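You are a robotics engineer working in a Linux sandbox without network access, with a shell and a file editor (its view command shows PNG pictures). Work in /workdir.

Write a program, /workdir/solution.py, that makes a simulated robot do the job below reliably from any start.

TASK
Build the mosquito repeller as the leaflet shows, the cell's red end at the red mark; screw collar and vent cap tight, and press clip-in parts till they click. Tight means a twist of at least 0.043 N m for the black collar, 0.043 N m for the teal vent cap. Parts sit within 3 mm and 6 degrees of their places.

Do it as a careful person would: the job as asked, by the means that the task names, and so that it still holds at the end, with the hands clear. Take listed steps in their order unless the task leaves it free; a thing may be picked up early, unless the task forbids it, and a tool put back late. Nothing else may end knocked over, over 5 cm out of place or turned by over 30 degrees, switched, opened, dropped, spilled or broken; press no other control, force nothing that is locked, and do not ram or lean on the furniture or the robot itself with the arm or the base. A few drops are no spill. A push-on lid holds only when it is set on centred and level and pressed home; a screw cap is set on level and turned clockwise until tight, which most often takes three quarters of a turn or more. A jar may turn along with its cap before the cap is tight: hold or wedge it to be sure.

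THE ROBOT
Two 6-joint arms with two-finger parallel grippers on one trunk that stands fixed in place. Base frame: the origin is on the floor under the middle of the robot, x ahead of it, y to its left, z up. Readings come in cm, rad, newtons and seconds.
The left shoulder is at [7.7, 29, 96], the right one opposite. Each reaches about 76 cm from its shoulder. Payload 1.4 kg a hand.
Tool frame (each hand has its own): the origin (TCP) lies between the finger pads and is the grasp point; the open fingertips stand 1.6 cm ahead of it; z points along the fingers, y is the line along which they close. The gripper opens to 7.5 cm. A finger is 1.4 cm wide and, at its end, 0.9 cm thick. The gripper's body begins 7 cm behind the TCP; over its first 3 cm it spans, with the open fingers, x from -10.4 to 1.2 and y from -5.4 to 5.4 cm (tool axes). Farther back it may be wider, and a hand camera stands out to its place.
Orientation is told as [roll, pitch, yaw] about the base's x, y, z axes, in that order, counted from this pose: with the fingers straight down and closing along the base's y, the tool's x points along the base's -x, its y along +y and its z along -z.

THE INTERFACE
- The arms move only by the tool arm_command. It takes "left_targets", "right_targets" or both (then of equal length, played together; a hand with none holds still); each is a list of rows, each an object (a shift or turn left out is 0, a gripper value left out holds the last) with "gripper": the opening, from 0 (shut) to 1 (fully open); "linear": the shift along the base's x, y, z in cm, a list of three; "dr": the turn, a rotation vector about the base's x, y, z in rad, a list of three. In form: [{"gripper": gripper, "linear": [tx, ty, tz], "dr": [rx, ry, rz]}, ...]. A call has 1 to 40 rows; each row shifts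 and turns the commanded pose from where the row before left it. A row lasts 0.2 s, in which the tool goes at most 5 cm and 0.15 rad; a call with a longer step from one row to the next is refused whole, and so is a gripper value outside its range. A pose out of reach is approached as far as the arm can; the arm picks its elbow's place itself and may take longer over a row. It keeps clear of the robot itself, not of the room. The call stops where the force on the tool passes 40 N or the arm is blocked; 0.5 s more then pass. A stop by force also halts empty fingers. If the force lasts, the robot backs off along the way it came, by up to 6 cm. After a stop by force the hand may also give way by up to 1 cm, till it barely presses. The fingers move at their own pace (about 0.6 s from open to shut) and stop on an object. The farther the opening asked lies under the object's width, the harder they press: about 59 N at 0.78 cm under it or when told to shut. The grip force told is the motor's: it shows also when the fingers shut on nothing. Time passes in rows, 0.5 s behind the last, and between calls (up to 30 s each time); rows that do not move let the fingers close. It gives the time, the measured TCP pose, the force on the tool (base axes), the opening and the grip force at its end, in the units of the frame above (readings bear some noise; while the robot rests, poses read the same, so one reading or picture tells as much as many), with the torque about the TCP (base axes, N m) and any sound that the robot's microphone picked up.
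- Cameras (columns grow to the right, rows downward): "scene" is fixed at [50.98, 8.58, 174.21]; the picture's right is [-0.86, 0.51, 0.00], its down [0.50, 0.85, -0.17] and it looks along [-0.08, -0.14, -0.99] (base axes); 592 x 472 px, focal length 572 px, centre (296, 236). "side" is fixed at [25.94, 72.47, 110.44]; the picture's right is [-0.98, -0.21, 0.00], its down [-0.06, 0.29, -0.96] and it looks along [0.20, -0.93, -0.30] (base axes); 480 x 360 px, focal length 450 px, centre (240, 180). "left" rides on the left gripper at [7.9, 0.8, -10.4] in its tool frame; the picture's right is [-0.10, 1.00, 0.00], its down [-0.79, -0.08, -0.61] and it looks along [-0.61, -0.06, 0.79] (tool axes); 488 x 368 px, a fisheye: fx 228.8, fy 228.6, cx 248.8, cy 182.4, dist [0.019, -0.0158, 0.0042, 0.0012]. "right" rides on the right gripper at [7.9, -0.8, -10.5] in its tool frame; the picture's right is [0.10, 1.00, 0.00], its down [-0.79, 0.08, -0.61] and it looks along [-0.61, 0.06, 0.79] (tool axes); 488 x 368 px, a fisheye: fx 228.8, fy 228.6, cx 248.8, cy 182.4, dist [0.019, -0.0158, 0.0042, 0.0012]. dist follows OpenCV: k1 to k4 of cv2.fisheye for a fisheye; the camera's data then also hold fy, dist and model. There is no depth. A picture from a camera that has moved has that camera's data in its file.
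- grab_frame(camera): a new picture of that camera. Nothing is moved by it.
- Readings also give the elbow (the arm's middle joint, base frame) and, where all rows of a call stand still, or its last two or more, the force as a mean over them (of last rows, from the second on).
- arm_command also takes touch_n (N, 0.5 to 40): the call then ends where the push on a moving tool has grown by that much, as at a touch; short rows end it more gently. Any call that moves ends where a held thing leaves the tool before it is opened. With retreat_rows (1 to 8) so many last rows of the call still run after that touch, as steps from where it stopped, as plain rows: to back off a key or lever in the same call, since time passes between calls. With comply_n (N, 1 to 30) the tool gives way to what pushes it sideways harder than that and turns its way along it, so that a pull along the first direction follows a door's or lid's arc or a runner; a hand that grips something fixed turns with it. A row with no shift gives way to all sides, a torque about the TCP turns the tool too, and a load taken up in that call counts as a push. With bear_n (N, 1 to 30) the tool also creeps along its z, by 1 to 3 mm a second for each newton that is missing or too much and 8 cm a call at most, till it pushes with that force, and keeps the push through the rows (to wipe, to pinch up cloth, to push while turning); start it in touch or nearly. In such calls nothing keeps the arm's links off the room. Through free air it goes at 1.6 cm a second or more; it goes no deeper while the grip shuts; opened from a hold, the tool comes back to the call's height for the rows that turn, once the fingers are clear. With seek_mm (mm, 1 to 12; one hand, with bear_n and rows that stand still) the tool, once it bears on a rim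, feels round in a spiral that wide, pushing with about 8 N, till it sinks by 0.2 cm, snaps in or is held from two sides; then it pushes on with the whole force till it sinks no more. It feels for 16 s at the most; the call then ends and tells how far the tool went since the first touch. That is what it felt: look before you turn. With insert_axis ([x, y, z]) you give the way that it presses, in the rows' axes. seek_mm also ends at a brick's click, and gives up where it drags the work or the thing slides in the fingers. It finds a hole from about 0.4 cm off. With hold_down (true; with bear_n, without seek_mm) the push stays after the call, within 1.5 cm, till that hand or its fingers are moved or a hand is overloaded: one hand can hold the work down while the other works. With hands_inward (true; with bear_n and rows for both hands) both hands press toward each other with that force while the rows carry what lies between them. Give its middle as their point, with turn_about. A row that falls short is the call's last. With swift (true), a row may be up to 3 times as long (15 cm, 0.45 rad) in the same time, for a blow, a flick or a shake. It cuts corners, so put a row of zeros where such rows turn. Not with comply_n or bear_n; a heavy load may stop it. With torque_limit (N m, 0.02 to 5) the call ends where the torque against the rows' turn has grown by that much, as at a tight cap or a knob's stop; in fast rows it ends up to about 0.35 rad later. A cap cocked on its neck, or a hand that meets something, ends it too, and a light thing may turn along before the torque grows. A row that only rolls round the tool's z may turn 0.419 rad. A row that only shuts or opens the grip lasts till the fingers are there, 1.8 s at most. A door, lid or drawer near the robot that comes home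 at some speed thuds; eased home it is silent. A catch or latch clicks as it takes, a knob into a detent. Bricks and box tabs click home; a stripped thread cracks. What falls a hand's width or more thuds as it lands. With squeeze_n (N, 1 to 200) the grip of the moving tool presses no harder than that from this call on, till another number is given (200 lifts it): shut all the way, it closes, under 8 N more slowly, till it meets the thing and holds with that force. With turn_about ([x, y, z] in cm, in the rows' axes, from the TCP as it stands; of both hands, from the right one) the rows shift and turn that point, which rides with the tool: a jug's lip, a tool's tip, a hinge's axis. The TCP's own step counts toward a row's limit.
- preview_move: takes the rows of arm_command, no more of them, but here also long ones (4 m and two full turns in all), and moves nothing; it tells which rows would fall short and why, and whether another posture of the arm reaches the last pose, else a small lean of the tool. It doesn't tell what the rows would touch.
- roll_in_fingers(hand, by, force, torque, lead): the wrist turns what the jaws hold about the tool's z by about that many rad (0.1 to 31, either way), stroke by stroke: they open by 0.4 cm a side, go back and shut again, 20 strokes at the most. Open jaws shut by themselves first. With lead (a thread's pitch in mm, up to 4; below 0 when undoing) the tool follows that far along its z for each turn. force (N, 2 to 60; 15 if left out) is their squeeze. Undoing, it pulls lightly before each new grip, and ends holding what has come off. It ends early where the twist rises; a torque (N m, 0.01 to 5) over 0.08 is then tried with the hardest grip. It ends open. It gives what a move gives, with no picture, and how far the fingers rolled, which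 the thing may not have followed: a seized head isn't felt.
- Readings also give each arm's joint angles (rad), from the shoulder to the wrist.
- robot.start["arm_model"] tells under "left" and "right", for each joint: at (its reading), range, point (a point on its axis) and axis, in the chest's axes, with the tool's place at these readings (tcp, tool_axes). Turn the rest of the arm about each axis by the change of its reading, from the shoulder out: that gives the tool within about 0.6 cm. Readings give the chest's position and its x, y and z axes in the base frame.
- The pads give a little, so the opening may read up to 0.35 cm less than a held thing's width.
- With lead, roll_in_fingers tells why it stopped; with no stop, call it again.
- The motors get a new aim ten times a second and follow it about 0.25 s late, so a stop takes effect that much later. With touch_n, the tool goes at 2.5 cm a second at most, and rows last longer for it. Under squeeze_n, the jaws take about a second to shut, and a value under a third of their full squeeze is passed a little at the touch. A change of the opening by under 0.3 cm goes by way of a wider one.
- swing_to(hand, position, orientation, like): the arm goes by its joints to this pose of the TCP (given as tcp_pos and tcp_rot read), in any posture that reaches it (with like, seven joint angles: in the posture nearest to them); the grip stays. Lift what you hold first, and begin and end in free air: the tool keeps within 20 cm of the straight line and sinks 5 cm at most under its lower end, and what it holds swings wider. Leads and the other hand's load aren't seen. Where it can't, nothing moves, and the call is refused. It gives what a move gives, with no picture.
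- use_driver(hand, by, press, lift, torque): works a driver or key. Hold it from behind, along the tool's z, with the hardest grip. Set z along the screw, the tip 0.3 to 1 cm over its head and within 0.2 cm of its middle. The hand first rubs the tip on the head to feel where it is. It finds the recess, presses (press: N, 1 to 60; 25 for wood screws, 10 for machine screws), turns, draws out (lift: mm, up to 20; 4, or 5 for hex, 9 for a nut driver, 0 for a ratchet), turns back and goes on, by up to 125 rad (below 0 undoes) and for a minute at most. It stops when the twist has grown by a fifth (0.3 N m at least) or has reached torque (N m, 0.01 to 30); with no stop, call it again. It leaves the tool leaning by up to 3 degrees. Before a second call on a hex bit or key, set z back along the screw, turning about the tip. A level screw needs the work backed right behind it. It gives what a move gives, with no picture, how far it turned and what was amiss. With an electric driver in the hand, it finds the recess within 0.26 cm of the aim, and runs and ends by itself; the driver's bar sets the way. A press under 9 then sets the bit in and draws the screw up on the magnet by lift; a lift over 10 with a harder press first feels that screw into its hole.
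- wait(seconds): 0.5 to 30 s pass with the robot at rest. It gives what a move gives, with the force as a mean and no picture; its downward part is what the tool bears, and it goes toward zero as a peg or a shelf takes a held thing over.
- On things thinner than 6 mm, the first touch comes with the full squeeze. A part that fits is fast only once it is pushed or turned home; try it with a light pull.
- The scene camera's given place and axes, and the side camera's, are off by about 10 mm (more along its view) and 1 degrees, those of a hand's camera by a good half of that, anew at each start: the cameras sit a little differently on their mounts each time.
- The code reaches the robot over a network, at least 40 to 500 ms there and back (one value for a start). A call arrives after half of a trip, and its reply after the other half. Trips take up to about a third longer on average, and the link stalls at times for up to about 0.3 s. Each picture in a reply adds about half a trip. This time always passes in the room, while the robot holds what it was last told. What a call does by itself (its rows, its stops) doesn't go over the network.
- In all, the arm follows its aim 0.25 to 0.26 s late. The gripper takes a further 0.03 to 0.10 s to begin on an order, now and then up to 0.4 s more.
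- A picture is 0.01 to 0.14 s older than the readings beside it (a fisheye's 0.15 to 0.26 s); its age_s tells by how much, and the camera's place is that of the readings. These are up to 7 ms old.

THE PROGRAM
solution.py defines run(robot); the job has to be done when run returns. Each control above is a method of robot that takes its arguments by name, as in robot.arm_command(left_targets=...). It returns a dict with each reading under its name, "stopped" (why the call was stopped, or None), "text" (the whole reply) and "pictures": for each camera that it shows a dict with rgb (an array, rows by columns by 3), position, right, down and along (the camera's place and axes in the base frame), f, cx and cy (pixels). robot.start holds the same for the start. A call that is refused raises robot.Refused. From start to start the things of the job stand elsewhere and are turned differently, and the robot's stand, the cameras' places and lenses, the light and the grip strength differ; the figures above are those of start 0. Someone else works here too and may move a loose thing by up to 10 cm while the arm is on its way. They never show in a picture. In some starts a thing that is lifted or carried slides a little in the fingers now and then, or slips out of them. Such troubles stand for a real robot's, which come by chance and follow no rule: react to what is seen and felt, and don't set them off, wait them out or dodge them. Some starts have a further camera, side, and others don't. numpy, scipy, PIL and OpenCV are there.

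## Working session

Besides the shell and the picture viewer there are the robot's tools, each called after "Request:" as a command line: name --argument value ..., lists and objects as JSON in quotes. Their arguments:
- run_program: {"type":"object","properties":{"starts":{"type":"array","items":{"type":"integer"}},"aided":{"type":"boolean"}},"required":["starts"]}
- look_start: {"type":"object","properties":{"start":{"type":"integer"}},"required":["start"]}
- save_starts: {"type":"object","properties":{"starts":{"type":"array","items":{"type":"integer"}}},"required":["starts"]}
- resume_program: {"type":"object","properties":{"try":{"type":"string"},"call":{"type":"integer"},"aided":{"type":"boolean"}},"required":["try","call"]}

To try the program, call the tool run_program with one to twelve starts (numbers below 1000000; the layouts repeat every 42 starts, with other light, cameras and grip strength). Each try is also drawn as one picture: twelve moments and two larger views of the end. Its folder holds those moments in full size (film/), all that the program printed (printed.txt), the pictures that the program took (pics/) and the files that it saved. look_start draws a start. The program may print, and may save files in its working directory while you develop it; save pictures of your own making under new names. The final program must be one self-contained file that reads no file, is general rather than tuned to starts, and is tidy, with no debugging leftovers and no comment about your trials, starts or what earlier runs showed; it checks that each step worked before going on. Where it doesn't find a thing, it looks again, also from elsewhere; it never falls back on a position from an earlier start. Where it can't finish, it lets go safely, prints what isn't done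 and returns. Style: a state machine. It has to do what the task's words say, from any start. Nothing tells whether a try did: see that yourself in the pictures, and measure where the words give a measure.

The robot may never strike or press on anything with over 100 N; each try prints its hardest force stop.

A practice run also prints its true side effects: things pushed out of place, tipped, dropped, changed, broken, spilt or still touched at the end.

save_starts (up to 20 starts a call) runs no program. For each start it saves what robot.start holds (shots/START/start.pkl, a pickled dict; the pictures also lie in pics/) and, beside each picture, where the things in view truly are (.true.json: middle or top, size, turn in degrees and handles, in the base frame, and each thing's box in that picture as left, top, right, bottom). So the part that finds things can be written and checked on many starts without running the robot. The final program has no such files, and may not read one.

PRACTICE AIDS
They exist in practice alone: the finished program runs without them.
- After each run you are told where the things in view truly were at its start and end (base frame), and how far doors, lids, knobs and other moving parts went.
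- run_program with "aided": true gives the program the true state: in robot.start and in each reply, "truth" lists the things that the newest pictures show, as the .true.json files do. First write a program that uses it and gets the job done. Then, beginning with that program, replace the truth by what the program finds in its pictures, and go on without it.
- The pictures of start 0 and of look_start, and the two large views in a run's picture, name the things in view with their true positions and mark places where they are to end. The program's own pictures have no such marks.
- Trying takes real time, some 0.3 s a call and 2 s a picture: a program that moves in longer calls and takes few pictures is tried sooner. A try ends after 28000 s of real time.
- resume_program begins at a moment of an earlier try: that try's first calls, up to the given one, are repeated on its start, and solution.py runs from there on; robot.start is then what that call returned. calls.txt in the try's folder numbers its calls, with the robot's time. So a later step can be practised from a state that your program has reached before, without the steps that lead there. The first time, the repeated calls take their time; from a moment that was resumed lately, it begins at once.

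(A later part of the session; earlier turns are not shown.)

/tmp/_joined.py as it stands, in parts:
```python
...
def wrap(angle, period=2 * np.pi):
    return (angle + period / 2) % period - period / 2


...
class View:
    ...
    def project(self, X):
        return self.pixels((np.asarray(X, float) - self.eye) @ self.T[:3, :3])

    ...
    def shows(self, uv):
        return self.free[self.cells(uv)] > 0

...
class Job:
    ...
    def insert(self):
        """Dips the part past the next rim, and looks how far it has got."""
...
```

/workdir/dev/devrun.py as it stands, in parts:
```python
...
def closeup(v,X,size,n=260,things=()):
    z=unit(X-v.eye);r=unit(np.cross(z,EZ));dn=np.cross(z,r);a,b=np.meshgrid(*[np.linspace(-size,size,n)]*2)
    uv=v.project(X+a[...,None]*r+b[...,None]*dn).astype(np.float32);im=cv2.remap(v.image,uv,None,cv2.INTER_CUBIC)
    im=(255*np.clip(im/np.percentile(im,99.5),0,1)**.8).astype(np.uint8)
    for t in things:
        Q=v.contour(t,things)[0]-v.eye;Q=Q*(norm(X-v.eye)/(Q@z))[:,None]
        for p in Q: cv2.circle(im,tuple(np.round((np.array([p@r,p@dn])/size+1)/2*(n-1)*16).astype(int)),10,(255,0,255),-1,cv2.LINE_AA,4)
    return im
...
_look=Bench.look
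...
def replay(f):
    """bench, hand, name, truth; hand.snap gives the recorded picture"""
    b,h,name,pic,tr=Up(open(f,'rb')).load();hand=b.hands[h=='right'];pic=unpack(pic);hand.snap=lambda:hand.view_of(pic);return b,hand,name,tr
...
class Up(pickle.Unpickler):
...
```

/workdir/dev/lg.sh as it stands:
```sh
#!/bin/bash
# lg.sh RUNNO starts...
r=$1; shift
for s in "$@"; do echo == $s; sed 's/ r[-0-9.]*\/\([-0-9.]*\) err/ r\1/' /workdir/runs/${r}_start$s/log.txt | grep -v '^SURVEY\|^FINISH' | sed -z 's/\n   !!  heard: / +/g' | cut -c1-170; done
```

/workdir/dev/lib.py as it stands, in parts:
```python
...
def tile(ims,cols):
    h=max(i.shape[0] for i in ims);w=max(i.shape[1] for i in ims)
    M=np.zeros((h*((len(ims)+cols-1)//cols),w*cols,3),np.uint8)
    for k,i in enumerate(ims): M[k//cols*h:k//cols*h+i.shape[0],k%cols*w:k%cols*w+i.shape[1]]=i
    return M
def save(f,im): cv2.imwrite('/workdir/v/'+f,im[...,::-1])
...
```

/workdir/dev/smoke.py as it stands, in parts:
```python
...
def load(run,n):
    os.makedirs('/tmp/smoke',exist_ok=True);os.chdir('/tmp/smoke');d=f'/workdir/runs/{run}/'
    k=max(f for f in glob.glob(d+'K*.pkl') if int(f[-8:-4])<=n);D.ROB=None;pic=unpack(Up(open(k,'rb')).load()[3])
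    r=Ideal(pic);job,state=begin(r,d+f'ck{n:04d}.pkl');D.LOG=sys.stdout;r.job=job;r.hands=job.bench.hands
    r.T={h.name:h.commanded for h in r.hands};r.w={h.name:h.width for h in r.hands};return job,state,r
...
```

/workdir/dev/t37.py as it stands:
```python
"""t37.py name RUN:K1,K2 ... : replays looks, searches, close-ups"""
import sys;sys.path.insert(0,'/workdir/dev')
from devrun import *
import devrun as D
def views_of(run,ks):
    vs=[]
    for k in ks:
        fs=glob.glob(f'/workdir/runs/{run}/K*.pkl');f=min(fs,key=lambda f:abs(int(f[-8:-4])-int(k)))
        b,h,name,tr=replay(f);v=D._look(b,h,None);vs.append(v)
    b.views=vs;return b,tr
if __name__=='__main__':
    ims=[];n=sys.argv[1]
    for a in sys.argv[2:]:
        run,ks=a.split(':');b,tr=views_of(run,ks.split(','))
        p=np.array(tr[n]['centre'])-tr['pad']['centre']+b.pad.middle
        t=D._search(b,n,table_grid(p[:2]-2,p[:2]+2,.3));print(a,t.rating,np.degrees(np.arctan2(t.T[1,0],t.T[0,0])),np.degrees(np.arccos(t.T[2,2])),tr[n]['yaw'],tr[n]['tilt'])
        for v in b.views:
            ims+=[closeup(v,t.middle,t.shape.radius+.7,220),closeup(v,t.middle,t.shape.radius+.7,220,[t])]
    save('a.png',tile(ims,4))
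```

```bash
cd /workdir && dev/lg.sh 026 162 135 145
```

```text
== 162
PICK #33 refill right final tilt=20 3.47
CAUGHT #60 [-0.3 0.8 10.2] r0.8 [0.2 1.0 -0.8] t1 -3.61 -0.01 z3.1-8.5 t0 y-179
RELEASE #74 [-1.8 0.4 -0.3] r0.7 [1.1 0.5 -0.2] t0 -3.61 -0.01 z2.0-7.5 t1 y-179
  seen refill 1 0.99 rise -0.06 -3.71 -0.02 z2.0-7.4 t0 y-179
PICK #91 shell left final tilt=0 0.93
  #134 look l NOLOC [0.1 -0.0 0.0 -0.0 -0.0 -0.0] foot 1.31 [-0.5 0.2 -0.0 -0.0 0.0 -0.1] held 0.76 [-0.0 0.0 0.1 -0.0 0.0 0.0]
PRESS #134 [0.3 0.3 4.1] r0.8 [-0.1 0.2 -0.8] t2 -3.60 -0.11 z2.8-10.4 t2 y-180 +snap
RELEASE #137 [-0.7 -0.3 -0.9] r0.8 [0.2 1.9 -1.9] t2 -3.71 -0.02 z2.4-10.0 t2 y-180
PICK #148 ring left final tilt=0 0.67
CAUGHT #187 [-0.3 0.6 4.2] r0.7 [-0.5 0.1 0.3] t2 -3.60 -0.11 z9.2-11.5 t2 y-3
CAUGHT #196 [-0.2 -0.1 3.6] r0.7 [-0.8 -0.1 -0.3] t2 -3.61 -0.01 z9.1-11.4 t2 y-3
CAUGHT #201 [0.4 -0.0 3.6] r0.7 [-1.0 0.2 -0.2] t2 -3.71 -0.02 z9.1-11.4 t2 y-3
CAUGHT #206 [-0.6 -0.3 4.1] r0.7 [-0.7 0.3 0.3] t2 -3.61 -0.01 z9.1-11.5 t2 y-3
CAUGHT #215 [0.7 -0.8 4.1] r0.7 [-0.9 -0.1 0.2] t2 -3.72 0.08 z9.1-11.5 t3 y-3
CAUGHT #224 [1.1 0.5 4.1] r0.7 [-0.8 -0.6 0.2] t1 -3.71 -0.02 z9.2-11.5 t2 y-4
CAUGHT #229 [-1.0 -0.8 3.7] r0.7 [-0.7 -0.5 -0.2] t2 -3.52 0.09 z9.1-11.5 t3 y-4
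CAUGHT #234 [-0.2 -0.8 3.9] r0.7 [-0.8 -0.2 0.0] t2 -3.62 0.08 z9.1-11.5 t3 y-4
CAUGHT #241 [0.3 0.9 4.2] r0.7 [-1.5 -0.2 0.3] t1 -3.71 -0.02 z9.2-11.5 t2 y-4
CAUGHT #246 [0.5 -1.3 4.0] r0.7 [-0.6 0.3 0.1] t2 -3.72 0.08 z9.1-11.5 t3 y-4
CAUGHT #253 [0.9 0.5 4.0] r0.7 [-0.0 0.2 0.1] t1 -3.70 -0.12 z9.1-11.5 t3 y-4
CAUGHT #258 [1.2 -0.3 4.0] r0.7 [-0.6 0.6 0.1] t1 -3.81 -0.03 z9.1-11.5 t3 y-4
CAUGHT #263 [-0.4 -1.8 4.0] r0.7 [-0.1 0.5 0.2] t2 -3.62 0.08 z9.1-11.5 t3 y-4
CAUGHT #268 [0.1 -0.5 3.7] r0.7 [-0.5 0.6 -0.2] t1 -3.71 -0.02 z9.1-11.5 t3 y-4
CAUGHT #274 [-1.3 -0.0 4.0] r0.5 [-0.5 -0.2 0.1] t1 -3.51 -0.01 z9.2-11.5 t2 y-15
the heating ring does not find its way in
RECOVER #274
PUT_ASIDE #276
  search ring None 
the heating ring is not where it was
RECOVER #294
PICK #322 ring left final tilt=17 1.10
PRESS #366 [0.8 0.0 2.3] r0.7 [-0.5 -1.1 -1.6] t2 -3.60 -0.11 z9.1-11.4 t2 y176
CAUGHT #373 [-1.1 1.0 2.6] r0.6 [1.3 0.1 -0.5] t11 -3.79 -0.23 z8.7-11.6 t10 y170
CAUGHT #382 [-1.7 1.0 3.7] r0.6 [2.1 -0.7 0.6] t11 -3.79 -0.33 z8.8-11.6 t10 y170
CAUGHT #391 [-0.1 0.2 5.9] r0.6 [1.7 -0.7 0.9] t11 -3.89 -0.24 z9.1-11.7 t7 y168
CAUGHT #399 [0.2 0.6 4.3] r0.7 [0.5 -0.6 -0.7] t10 -3.79 -0.23 z9.0-11.7 t8 y167
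CAUGHT #404 [-0.5 -0.8 4.3] r0.7 [0.5 -0.9 -0.8] t10 -3.70 -0.12 z9.0-11.8 t8 y167
CAUGHT #413 [-0.2 -1.0 4.0] r0.7 [0.2 -1.2 -1.0] t10 -3.70 -0.12 z9.0-11.8 t8 y167
CAUGHT #419 [-0.2 -0.4 4.0] r0.7 [-0.0 -0.6 -1.0] t10 -3.70 -0.12 z9.0-11.8 t9 y167
CAUGHT #424 [-0.8 -0.3 4.1] r0.7 [0.4 -0.2 -1.0] t10 -3.70 -0.12 z9.0-11.8 t9 y167
CAUGHT #430 [-0.4 -0.5 4.0] r0.8 [0.1 -0.5 -1.1] t10 -3.70 -0.12 z9.0-11.8 t9 y167
CAUGHT #439 [-0.0 0.2 3.7] r0.7 [-0.2 -0.8 -1.4] t10 -3.69 -0.22 z9.0-11.8 t9 y166
CAUGHT #444 [0.7 -0.7 4.0] r0.7 [0.1 -0.8 -1.1] t10 -3.80 -0.13 z9.0-11.8 t10 y167
CAUGHT #449 [-0.8 0.3 4.0] r0.7 [0.3 -0.6 -1.2] t11 -3.69 -0.22 z9.0-11.8 t10 y167
CAUGHT #454 [1.0 -0.8 4.0] r0.7 [-0.1 -0.9 -1.2] t11 -3.80 -0.13 z9.0-11.8 t10 y166
CAUGHT #459 [0.4 -0.8 4.0] r0.7 [0.3 -0.7 -1.2] t11 -3.80 -0.13 z9.0-11.8 t10 y166
CAUGHT #466 [0.2 -0.7 3.9] r0.7 [-0.5 -0.7 -1.2] t12 -3.70 -0.12 z9.0-11.8 t11 y166
the heating ring does not find its way in
RECOVER #466
PUT_ASIDE #468
LIMIT
== 135
  search ring 0.45 [-0.1 0.2 0.8] tilt 90/33 yaw 33/-149.0
PICK #32 refill left final tilt=0 0.31
CAUGHT #60 [0.4 0.3 10.4] r0.9 [-0.6 0.0 -0.6] t1 -3.53 0.13 z3.0-8.5 t1 y0
RELEASE #70 [-0.0 0.2 0.7] r0.9 [0.3 0.1 0.6] t0 -3.58 -0.00 z2.0-7.4 t1 y0
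  seen refill 1 1.00 rise -0.03 -3.58 -0.00 z2.0-7.4 t0 y0
  #84 look l NOLOC [-0.0 -0.1 0.1 -0.0 -0.0 -0.0]
  #87 look l NOLOC [-0.1 0.0 0.0 0.0 0.0 -0.0]
  search shell 0.46 [66.3 -30.1 0.3] tilt 0/0 yaw 55/-160.0
  search shell 0.13 [64.2 -29.7 0.0] tilt 0/0 yaw 102/-160.0
the heater shell is not where it was
RECOVER #93
PICK #107 shell left final tilt=0 0.31 +snap
RELEASE #151 [-0.3 0.5 0.8] r0.9 [0.7 0.0 -0.1] t1 -3.68 -0.04 z2.4-10.0 t2 y-180
  search ring 0.37 [0.6 2.4 3.1] tilt 141/33 yaw 50/-149.0
  search ring 0.26 [-0.7 1.9 1.0] tilt 90/33 yaw -173/-149.0
  search ring 0.24 [-2.9 1.7 3.4] tilt 94/33 yaw -106/-149.0
the heating ring is not where it was
RECOVER #173
  search ring 0.31 [2.8 1.0 1.0] tilt 90/33 yaw -106/-149.0
  search ring 0.25 [0.9 1.4 0.9] tilt 90/33 yaw 10/-149.0
  search ring 0.24 [-1.2 0.5 0.9] tilt 90/33 yaw -39/-149.0
  search ring 0.40 [0.1 1.0 0.9] tilt 90/33 yaw 3/-149.0
  search ring 0.29 [-1.8 1.5 1.9] tilt 100/33 yaw 164/-149.0
PICK #238 ring left final tilt=33 1.37 +snap, pop
CAUGHT #277 [1.2 2.3 3.2] r0.8 [2.4 1.1 2.3] t2 -3.72 0.05 z8.8-11.1 t1 y179
CAUGHT #286 [-0.2 1.8 4.2] r0.8 [2.1 0.6 3.3] t2 -3.81 0.01 z8.9-11.2 t2 y178
CAUGHT #295 [-0.6 1.5 4.2] r0.8 [2.4 0.9 3.2] t2 -3.90 -0.03 z8.9-11.2 t2 y178
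CAUGHT #304 [-0.9 1.3 4.3] r0.8 [2.2 0.6 3.3] t3 -3.90 -0.03 z8.9-11.2 t2 y178 +pop, snap
RELEASE #311 [1.5 1.5 3.7] r0.8 [2.5 0.4 2.7] t4 -3.68 -0.04 z8.8-11.2 t4 y177
PRESS_HOME #314 +snap
PICK #340 cap left final tilt=25 1.49 +pop
SCREW #364 [0.5 0.1 4.4] r1.0 [0.4 0.1 -0.2] t1 -3.58 -0.00 z9.7-12.1 t0 y-172
  twists 0.9:0.08 1.0:0.08 1.3:0.07 1.2:0.07 1.3:0.03 1.3:0.09 1.2:0.04 1.3:0.10 0.1:STOP 0.1:STOP 0.2:STOP
RELEASE #402 [-0.1 -0.2 -1.3] r1.0 [-2.2 0.9 -1.9] t1 -3.76 0.01 z9.3-11.8 t1 y9
PRESS_HOME #405
   !! stopped in row 16 (left hand): the held thing left the tool
the left arm did not get through: stopped in row 16 (left hand): the held thing left the tool; the commanded pose is now the measured one
RECOVER #407
  seen cap 2 0.22 rise -0.07 -2.71 0.83 z9.7-12.6 t4 y1
the vent cap is not home yet
  #421 look l NOLOC [-0.0 0.0 0.0 0.0 0.0 0.0]
  search cap 0.88 [52.1 -15.0 -88.1] tilt 90/4 yaw 140/156.0
  #424 look l NOLOC [0.0 0.0 0.0 0.0 0.0 0.0]
  #428 look l NOLOC [-0.1 -0.0 -0.0 0.0 0.0 -0.0]
  search cap 1.15 [31.5 -11.8 -75.8] tilt 0/4 yaw 177/156.0
  search cap 0.00 [7.5 20.2 -95.0] tilt 0/9 yaw 0/165.0
the vent cap is not where it was
RECOVER #434
  search cap -0.11 [-6.0 24.5 -95.0] tilt 0/9 yaw -3/165.0
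  search cap -0.15 [22.6 21.5 -58.9] tilt 90/9 yaw 153/165.0
the vent cap is nowhere to be seen
RECOVER #468
Not done: vent cap
== 145
  search ring 0.59 [-4.2 0.5 -0.1] tilt 90/90 yaw -167/-93.0
PICK #33 refill left final tilt=20 3.50
RELEASE #69 [0.0 0.0 -0.3] r0.9 [-0.3 0.2 -0.2] t1 -3.54 -0.02 z2.0-7.5 t1 y0
  seen refill 1 1.03 rise 0.00 -3.61 -0.09 z2.0-7.4 t0 y0
  search shell 0.50 [0.2 0.0 0.2] tilt 0/0 yaw -11/-90.0
PICK #88 shell left final tilt=0 0.68
CAUGHT #127 [-0.8 2.1 11.5] r0.5 [0.7 -0.1 3.8] t0 -3.74 0.20 z3.2-10.6 t1 y-180
PRESS #135 [1.3 -0.3 2.3] r0.6 [-0.9 -0.5 -0.5] t3 -3.54 -0.02 z2.6-10.1 t1 y-180 +snap
RELEASE #137 [0.9 -0.1 -1.0] r0.6 [-1.2 -0.6 -0.7] t3 -3.54 -0.02 z2.4-9.8 t1 y-180
  search ring 0.60 [-4.4 0.1 -0.1] tilt 90/90 yaw -165/-93.0
  search ring 0.25 [-1.2 -29.7 -0.2] tilt 90/90 yaw 85/-89.0
  search ring 0.27 [-4.5 0.7 -0.0] tilt 90/90 yaw 73/-89.0
the heating ring is not where it was
RECOVER #159
  search ring 0.52 [-3.3 0.3 0.0] tilt 86/90 yaw -62/-89.0
  search ring 0.62 [-4.1 0.7 0.0] tilt 90/90 yaw 89/-89.0
  search ring 0.63 [-4.3 0.7 0.1] tilt 90/90 yaw 90/-89.0
  search ring 0.61 [-4.4 0.7 0.1] tilt 90/90 yaw 90/-89.0
  search ring 0.66 [-4.3 0.6 -0.1] tilt 90/90 yaw 2/-89.0
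PICK #197 ring right stop tilt=0 11.82
no longer in its place: heating ring
RECOVER #200
PICK #238 ring left free tilt=0 0.19
no longer in its place: heating ring
RECOVER #242
  search ring 0.74 [-4.2 0.8 -0.0] tilt 90/90 yaw 170/-89.0
  search ring 0.70 [-3.7 1.1 1.3] tilt 86/90 yaw 84/-89.0
PICK #281 ring left free tilt=0 0.19
no longer in its place: heating ring
RECOVER #285
SKIP ring
  search ring 0.59 [-4.3 0.8 0.1] tilt 90/90 yaw 90/-89.0
PICK #312 cap left final tilt=0 0.31 +pop
SCREW #337 [0.2 -0.2 4.3] r1.0 [0.7 -0.2 -0.3] t0 -3.61 0.06 z9.7-12.1 t0 y168
  twists 0.9:0.05 1.0:0.06 1.3:0.06 1.2:0.06 1.3:0.07 1.4:0.07 1.2:0.06 1.3:0.52 0.1:STOP 0.1:STOP
RELEASE #373 [-0.1 1.0 1.3] r1.0 [12.8 9.6 0.7] t0 -3.73 -0.09 z9.3-11.8 t1 y-11
PRESS_HOME #376
  seen cap 2 1.06 rise -0.07 -3.61 -0.03 z9.2-11.6 t0 y-11
a clip has not been heard to click
```

```bash
cd /workdir && dev/lg.sh 026 67 | cut -c1-130; cat dev/sheet.py | head -20; cat dev/t18.py | head
```

```text
== 67
  search shell 0.20 [13.7 -6.6 -9.0] tilt 90/90 yaw -10/-180.0
  search lens 0.60 [64.8 -144.7 -7.0] tilt 0/7 yaw 25/-134.0
  search holder 0.43 [214.0 -24.0 0.9] tilt 66/0 yaw -116/77.0
  search shell 0.18 [1.9 -10.6 -11.9] tilt 90/90 yaw 93/-180.0
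  search shell 0.15 [1.7 -8.8 -12.1] tilt 90/90 yaw 93/-180.0
PICK #51 cell right free tilt=0 0.09
PUT_ASIDE #64
  search shell 0.50 [151.7 81.4 -12.0] tilt 90/90 yaw -89/-180.0
  search shell 0.33 [150.2 80.6 -11.9] tilt 90/90 yaw -89/-180.0
  search shell 0.23 [170.6 83.1 -0.0] tilt 0/90 yaw -180/-180.0
PICK #100 cell right stop tilt=20 5.81
no longer in its place: wick holder
RECOVER #113
  search shell 0.42 [260.7 91.4 -9.0] tilt 90/90 yaw -179/-180.0
  search shell 0.24 [260.1 89.6 -9.0] tilt 90/90 yaw 179/-180.0
  #132 look l NOLOC [0.1 -0.0 0.1 -0.0 -0.0 -0.0]
  #135 look l NOLOC [0.0 0.0 -0.0 -0.0 0.0 0.0]
  search shell 0.24 [254.0 85.9 0.0] tilt 0/90 yaw 114/-180.0
  search holder 0.43 [213.8 -41.7 -0.0] tilt 0/0 yaw 3/77.0
  search holder 0.37 [212.5 -27.9 0.0] tilt 0/0 yaw 12/77.0
  search holder 0.29 [209.5 -20.9 -0.0] tilt 0/0 yaw 8/77.0
PUT_ASIDE #153
  #170 look l NOLOC [0.0 0.0 0.0 0.0 0.0 0.0]
  search shell 0.36 [249.8 6.0 -3.0] tilt 90/90 yaw 86/-95.0
  #173 look l NOLOC [0.1 -0.1 0.1 -0.0 -0.0 -0.0]
  search shell 0.22 [246.7 7.2 -0.0] tilt 90/90 yaw -125/-95.0
  #179 look l NOLOC [0.0 -0.0 0.1 -0.0 -0.0 -0.0]
  #182 look l NOLOC [0.0 0.0 0.0 0.0 0.0 0.0]
  search shell 0.26 [246.8 7.8 0.0] tilt 90/90 yaw 175/-95.0
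  search holder 0.38 [217.7 35.9 -0.0] tilt 0/0 yaw 40/77.0
  search holder 0.31 [220.4 55.6 1.1] tilt 90/0 yaw -6/77.0
  search holder 0.18 [221.0 75.3 20.4] tilt 90/0 yaw 34/77.0
PICK #207 cell right free tilt=0 0.07
PUT_ASIDE #220
PICK #236 cell right free tilt=0 0.07
PUT_ASIDE #246
PICK #261 cell right free tilt=0 0.07
PUT_ASIDE #271
PICK #290 cell right free tilt=0 0.07
PUT_ASIDE #302
no longer in its place: wick
RECOVER #305
  search wick 0.90 [0.1 3.1 0.5] tilt 0/7 yaw -115/-101.0
PUT_ASIDE #315
  search cell 0.57 [6.5 -2.4 -0.1] tilt 90/90 yaw 92/-1.0
  search cell 0.47 [7.4 -3.2 0.1] tilt 90/90 yaw -89/-1.0
  search cell 0.65 [8.1 -0.7 -0.0] tilt 90/90 yaw 91/-1.0
PICK #342 cell right free tilt=0 0.07
PUT_ASIDE #355
  search cell 0.86 [3.0 -1.8 0.1] tilt 90/90 yaw 92/-2.0
PICK #373 cell right free tilt=0 0.07
PUT_ASIDE #382
  search cell 0.95 [3.5 -1.4 -0.1] tilt 90/90 yaw 113/21.0
PICK #397 cell right free tilt=0 0.07
PUT_ASIDE #410
  search cell 0.87 [2.6 -2.2 0.2] tilt 90/90 yaw 92/-2.0
PICK #426 cell right free tilt=0 0.07
PUT_ASIDE #437
  search cell 0.92 [2.9 -1.2 -0.1] tilt 90/90 yaw 159/65.0
PICK #451 cell right free tilt=0 0.07
PUT_ASIDE #461
  search cell 0.99 [3.1 -0.8 -0.1] tilt 90/90 yaw 114/20.0
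PICK #475 cell right free tilt=0 0.07
PUT_ASIDE #488
LIMIT
"""sheet.py 018_start36:12,14h 018_start1:5 -> v/a.png"""
import sys,glob,cv2,numpy as np
ims=[]
for arg in sys.argv[1:]:
  r,ns=arg.split(':');run=glob.glob('/workdir/runs/'+r+'*' if '_' not in r else '/workdir/runs/'+r)[0];fs=sorted(glob.glob(f'{run}/L*_*.png'))
  for n in ns.split(','):
    half=n.endswith('h');n=int(n.rstrip('h'));f=min(fs,key=lambda f:abs(int(f.split('/L')[-1][:4])-n));im=cv2.imread(f);cv2.putText(im,f.split('/L')[-1][:-4],(3,14),0,.5,(0,255,255),1);ims+=[im[:,:240]]+([] if half else [im[:,240:]])
c=min(len(ims),4);ims+=[ims[0]*0]*(-len(ims)%c)
cv2.imwrite('/workdir/v/a.png',cv2.vconcat([cv2.hconcat(ims[k:k+c]) for k in range(0,len(ims),c)]))
import devrun as D,glob,sys
from devrun import *
last={}
for f in sorted(glob.glob(f'/workdir/runs/{sys.argv[1]}/K*.pkl')):
    b,hand,name,tr=replay(f)
    for k,t in tr.items():
        c=np.array(t['centre'])
        if k in last and norm(c-last[k])>.15 and k!=name and not(hand.held and hand.held.name==k): print(f[-8:-4],hand.name,name,'moved',k,last[k],c)
        last[k]=c
```

View /workdir/runs/026_start67/film.png

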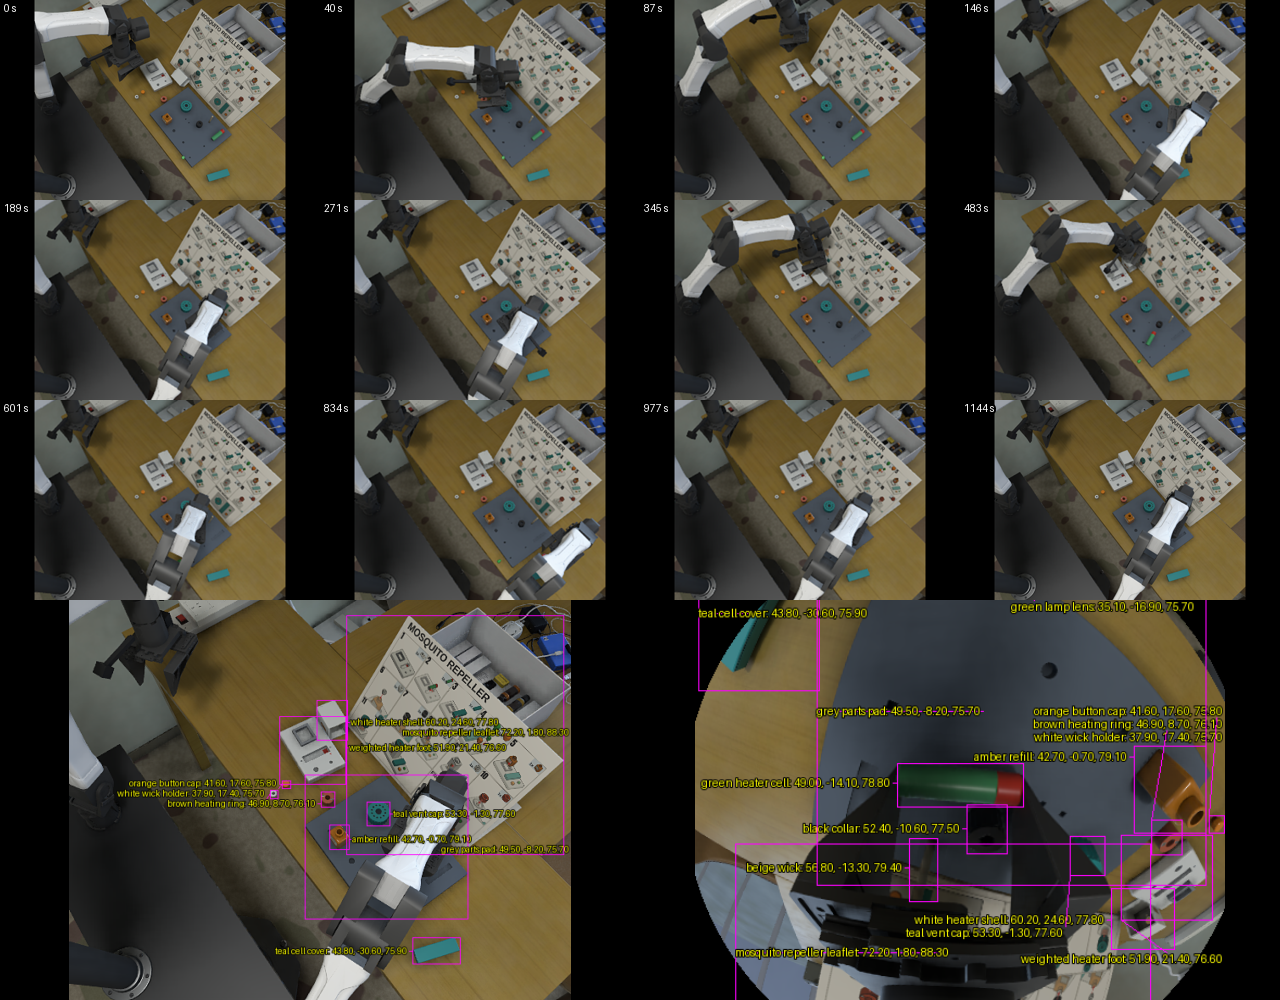

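```bash
cd /workdir && export OMP_NUM_THREADS=1 && cat > dev/t39.py <<'EOF'
"""t39.py name size RUN:k0-k1 ...: close-ups at the true place in each look"""
from t37 import *
ims=[]
n=sys.argv[1]
for a in sys.argv[3:]:
    run,r=a.split(':');k0,k1=map(int,r.split('-'))
    for f in sorted(glob.glob('/workdir/runs/'+run+'/K*.pkl')):
        if not k0<=int(f[-8:-4])<=k1: continue
        b,h,name,tr=replay(f)
        if n not in tr or 'pad' not in tr: continue
        p=np.array(tr[n]['centre'])-tr['pad']['centre']+b.pad.middle
        v=D._look(b,h,None)
        if not v.shows(v.project(p)): continue
        im=closeup(v,p,float(sys.argv[2]),200);cv2.putText(im,f[-8:-4]+' d%.0f'%norm(v.eye-p),(3,14),0,.45,(255,255,0),1);ims.append(im)
save('a.png',tile(ims,5))
EOF
cd dev; python3 t39.py shell 8 026_start67:0-52; python3 t18.py 026_start67 | head -12; python3 - <<'EOF'
import sys;sys.path.insert(0,'/workdir/dev')
from devrun import *
b,h,n,tr=replay('/workdir/runs/026_start67/K0026.pkl')
for k in ('shell','lens','ring','leaflet'): print(tr.get(k))
EOF
```

```text
0076 left None moved cell [ 45.8 -12.6  78.6] [ 45.9 -12.3  77.3]
0076 left None moved lens [ 37.1 -16.9  76.5] [ 35.1 -16.9  75.7]
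0120 left None moved cell [39.1 11.8 76.4] [ 29.  -43.7  95.4]
0144 left None moved shell [59.4 12.2 78.7] [59.2 12.5 77.8]
0147 left None moved shell [59.2 12.5 77.8] [58.5 12.6 77.8]
0150 left None moved shell [58.5 12.6 77.8] [59.7 13.9 77.8]
0157 right None moved shell [59.7 13.9 77.8] [59.7 20.2 77.8]
0167 left None moved cell [ 44.8 -13.8  78.5] [ 44.7 -12.8  77.3]
0191 left None moved shell [59.7 20.2 77.8] [59.9 21.  78.4]
0194 left None moved shell [59.9 21.  78.4] [59.9 20.4 77.8]
0197 left None moved shell [59.9 20.4 77.8] [60.7 22.3 77.8]
0204 right None moved shell [60.7 22.3 77.8] [60.2 24.6 77.8]
{'name': 'white heater shell', 'centre': [59.4, 12.2, 78.7], 'size': [5.6, 5.0, 7.4], 'yaw': -180.0, 'tilt': 90, 'foot_top_z': [75.0, 82.4]}
{'name': 'green lamp lens', 'centre': [37.1, -16.9, 76.5], 'size': [1.3, 1.3, 1.6], 'yaw': -134.0, 'tilt': 7, 'foot_top_z': [75.6, 77.4]}
{'name': 'brown heating ring', 'centre': [46.9, 8.7, 76.1], 'size': [2.9, 2.8, 2.2], 'yaw': -62.0, 'tilt': 0, 'foot_top_z': [75.0, 77.2]}
None
```

View /workdir/v/a.png

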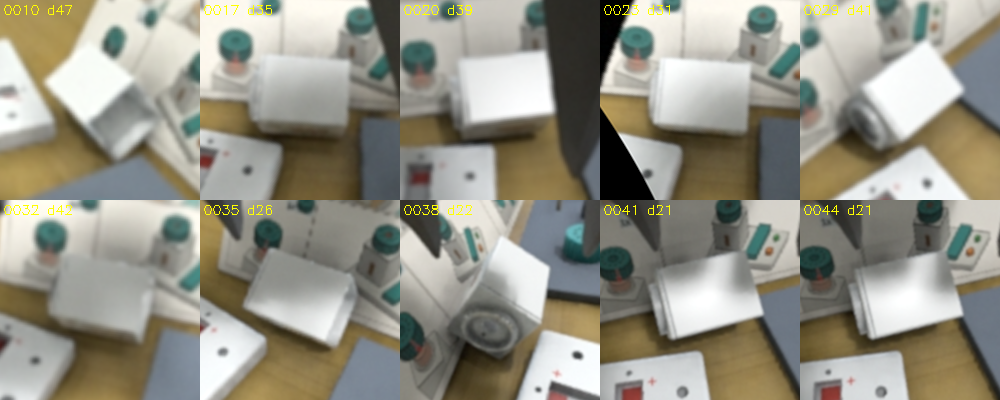

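```bash
cd /workdir && export OMP_NUM_THREADS=1 && cat > dev/t41.py <<'EOF'
from t37 import *
for run in sorted(glob.glob('/workdir/runs/0[12]*')):
    fs=sorted(glob.glob(run+'/K*.pkl'));seen=None
    for f in fs[len(fs)//3:]:
        try: tr=Up(open(f,'rb')).load()[4]
        except Exception: break
        if 'ring' in tr and 'shell' in tr:
            d=np.array(tr['ring']['centre'])-tr['shell']['centre']
            if norm(d[:2])<.5 and d[2]<4.0:
                o=(round(d[2],1),wrap(tr['ring']['yaw']-tr['shell']['yaw'],180),tr['ring']['tilt'],tr['shell']['tilt'],round(tr['shell']['centre'][2],1))
                if o!=seen: print(run[14:],f[-8:-4],o)
                seen=o
EOF
cd dev; timeout 500 python3 t41.py; python3 sheet.py 026_start162:187,206,246,366 026_start135:268,277
```

```text
021_start20 0752 (np.float64(3.8), 0.0, 0, 0, 81.4)
021_start20 0788 (np.float64(3.8), 0.0, 1, 1, 81.4)
021_start20 0790 (np.float64(3.9), 0.0, 1, 1, 81.4)
021_start20 0801 (np.float64(3.8), 0.0, 0, 0, 81.4)
021_start20 0804 (np.float64(3.8), 0.0, 0, 0, 81.6)
021_start20 0811 (np.float64(3.8), 0.0, 0, 0, 81.4)
021_start20 0816 (np.float64(3.8), 0.0, 2, 2, 81.5)
021_start20 0821 (np.float64(3.8), 0.0, 1, 1, 81.4)
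021_start20 0829 (np.float64(3.9), 0.0, 1, 1, 81.4)
021_start20 0840 (np.float64(3.8), 0.0, 1, 1, 81.4)
021_start20 0845 (np.float64(3.8), 0.0, 1, 1, 81.5)
021_start20 0849 (np.float64(3.9), 0.0, 1, 1, 81.4)
021_start20 0860 (np.float64(3.8), 0.0, 1, 1, 81.4)
021_start20 0863 (np.float64(3.9), 0.0, 1, 1, 81.4)
021_start20 0874 (np.float64(3.8), 0.0, 1, 1, 81.4)
021_start36 0870 (np.float64(3.8), 0.0, 0, 0, 81.4)
021_start36 0908 (np.float64(3.8), -1.0, 1, 1, 81.4)
021_start36 0916 (np.float64(3.8), 0.0, 1, 1, 81.4)
021_start36 0930 (np.float64(3.8), -1.0, 1, 1, 81.4)
021_start36 0935 (np.float64(3.8), -1.0, 1, 1, 81.5)
021_start36 0941 (np.float64(3.8), -1.0, 1, 1, 81.4)
021_start36 0952 (np.float64(3.8), 0.0, 1, 1, 81.4)
021_start36 0955 (np.float64(3.9), 0.0, 1, 1, 81.4)
021_start36 0966 (np.float64(3.8), -1.0, 1, 1, 81.4)
021_start36 0971 (np.float64(3.8), 0.0, 1, 1, 81.4)
021_start36 0976 (np.float64(3.8), -1.0, 1, 1, 81.4)
023_start36 0846 (np.float64(3.8), 0.0, 0, 0, 81.1)
023_start36 0856 (np.float64(3.8), -3.0, 0, 0, 81.1)
023_start36 0870 (np.float64(3.8), -2.0, 1, 1, 84.1)
023_start36 0873 (np.float64(3.8), -2.0, 1, 1, 82.6)
023_start36 0889 (np.float64(3.9), -2.0, 0, 0, 82.6)
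023_start36 0897 (np.float64(3.8), -2.0, 2, 2, 82.0)
023_start36 0907 (np.float64(3.8), -3.0, 0, 0, 81.9)
023_start36 0918 (np.float64(3.9), -2.0, 1, 1, 81.8)
023_start36 0929 (np.float64(3.8), -2.0, 0, 0, 81.8)
023_start36 0940 (np.float64(3.8), -1.0, 0, 0, 81.1)
023_start36 0967 (np.float64(3.8), 0.0, 1, 1, 83.3)
023_start36 0970 (np.float64(3.8), -1.0, 1, 1, 82.6)
023_start36 0981 (np.float64(3.9), -1.0, 1, 1, 81.9)
023_start36 0991 (np.float64(3.8), 0.0, 1, 1, 81.3)
023_start36 1002 (np.float64(3.8), 0.0, 1, 1, 81.1)
023_start36 1005 (np.float64(3.8), 0.0, 0, 0, 81.4)
023_start36 1013 (np.float64(3.8), 1.0, 1, 1, 81.1)
023_start36 1021 (np.float64(3.8), 1.0, 0, 0, 81.3)
023_start36 1032 (np.float64(3.9), 1.0, 1, 1, 81.1)
023_start36 1037 (np.float64(3.8), 1.0, 1, 1, 81.8)
023_start36 1045 (np.float64(3.8), 0.0, 1, 1, 81.4)
023_start36 1056 (np.float64(3.9), 1.0, 1, 1, 81.1)
023_start36 1059 (np.float64(3.8), 1.0, 0, 0, 81.6)
023_start36 1067 (np.float64(3.8), 1.0, 0, 0, 81.5)
023_start36 1078 (np.float64(3.9), 1.0, 1, 1, 81.1)
023_start36 1154 (np.float64(3.8), 1.0, 1, 0, 81.1)
023_start36 1157 (np.float64(3.9), 1.0, 1, 1, 81.1)
023_start36 1165 (np.float64(3.8), 1.0, 1, 1, 81.3)
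023_start36 1176 (np.float64(3.8), 1.0, 1, 0, 81.1)
023_start9 1234 (np.float64(3.8), -1.0, 1, 0, 81.1)
023_start9 1237 (np.float64(3.9), -1.0, 0, 0, 81.1)
023_start9 1245 (np.float64(3.8), -1.0, 1, 1, 81.3)
023_start9 1254 (np.float64(3.8), -1.0, 1, 1, 81.1)
023_start9 1259 (np.float64(3.8), -3.0, 0, 0, 81.3)
023_start9 1267 (np.float64(3.8), -3.0, 1, 1, 81.4)
023_start9 1278 (np.float64(3.8), -3.0, 1, 1, 81.2)
023_start9 1281 (np.float64(3.8), -3.0, 1, 1, 81.3)
023_start9 1292 (np.float64(3.8), -3.0, 2, 2, 81.2)
023_start9 1304 (np.float64(3.8), -3.0, 0, 0, 81.1)
023_start9 1320 (np.float64(3.8), -3.0, 2, 2, 84.1)
023_start9 1323 (np.float64(3.8), -2.0, 2, 2, 82.7)
023_start9 1326 (np.float64(3.8), -3.0, 2, 2, 82.6)
023_start9 1335 (np.float64(3.8), -3.0, 2, 2, 82.0)
023_start9 1346 (np.float64(3.9), -3.0, 1, 1, 81.9)
023_start9 1357 (np.float64(3.9), -2.0, 1, 2, 81.8)
023_start9 1360 (np.float64(3.8), -2.0, 1, 1, 82.0)
023_start9 1368 (np.float64(3.8), -3.0, 1, 1, 82.0)
023_start9 1379 (np.float64(3.8), -3.0, 3, 3, 81.2)
023_start9 1389 (np.float64(3.8), -2.0, 0, 0, 81.1)
023_start9 1424 (np.float64(3.8), -2.0, 1, 1, 81.1)
023_start9 1460 (np.float64(3.8), -3.0, 0, 0, 81.2)
023_start9 1491 (np.float64(3.8), -2.0, 0, 0, 81.2)
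026_start135 0277 (np.float64(3.9), -1.0, 1, 1, 81.1)
026_start135 0286 (np.float64(3.8), -2.0, 2, 2, 81.2)
026_start135 0325 (np.float64(3.8), -2.0, 0, 0, 81.1)
026_start135 0364 (np.float64(3.8), -3.0, 0, 0, 81.1)
026_start135 0412 (np.float64(3.8), -2.0, 4, 4, 81.9)
```

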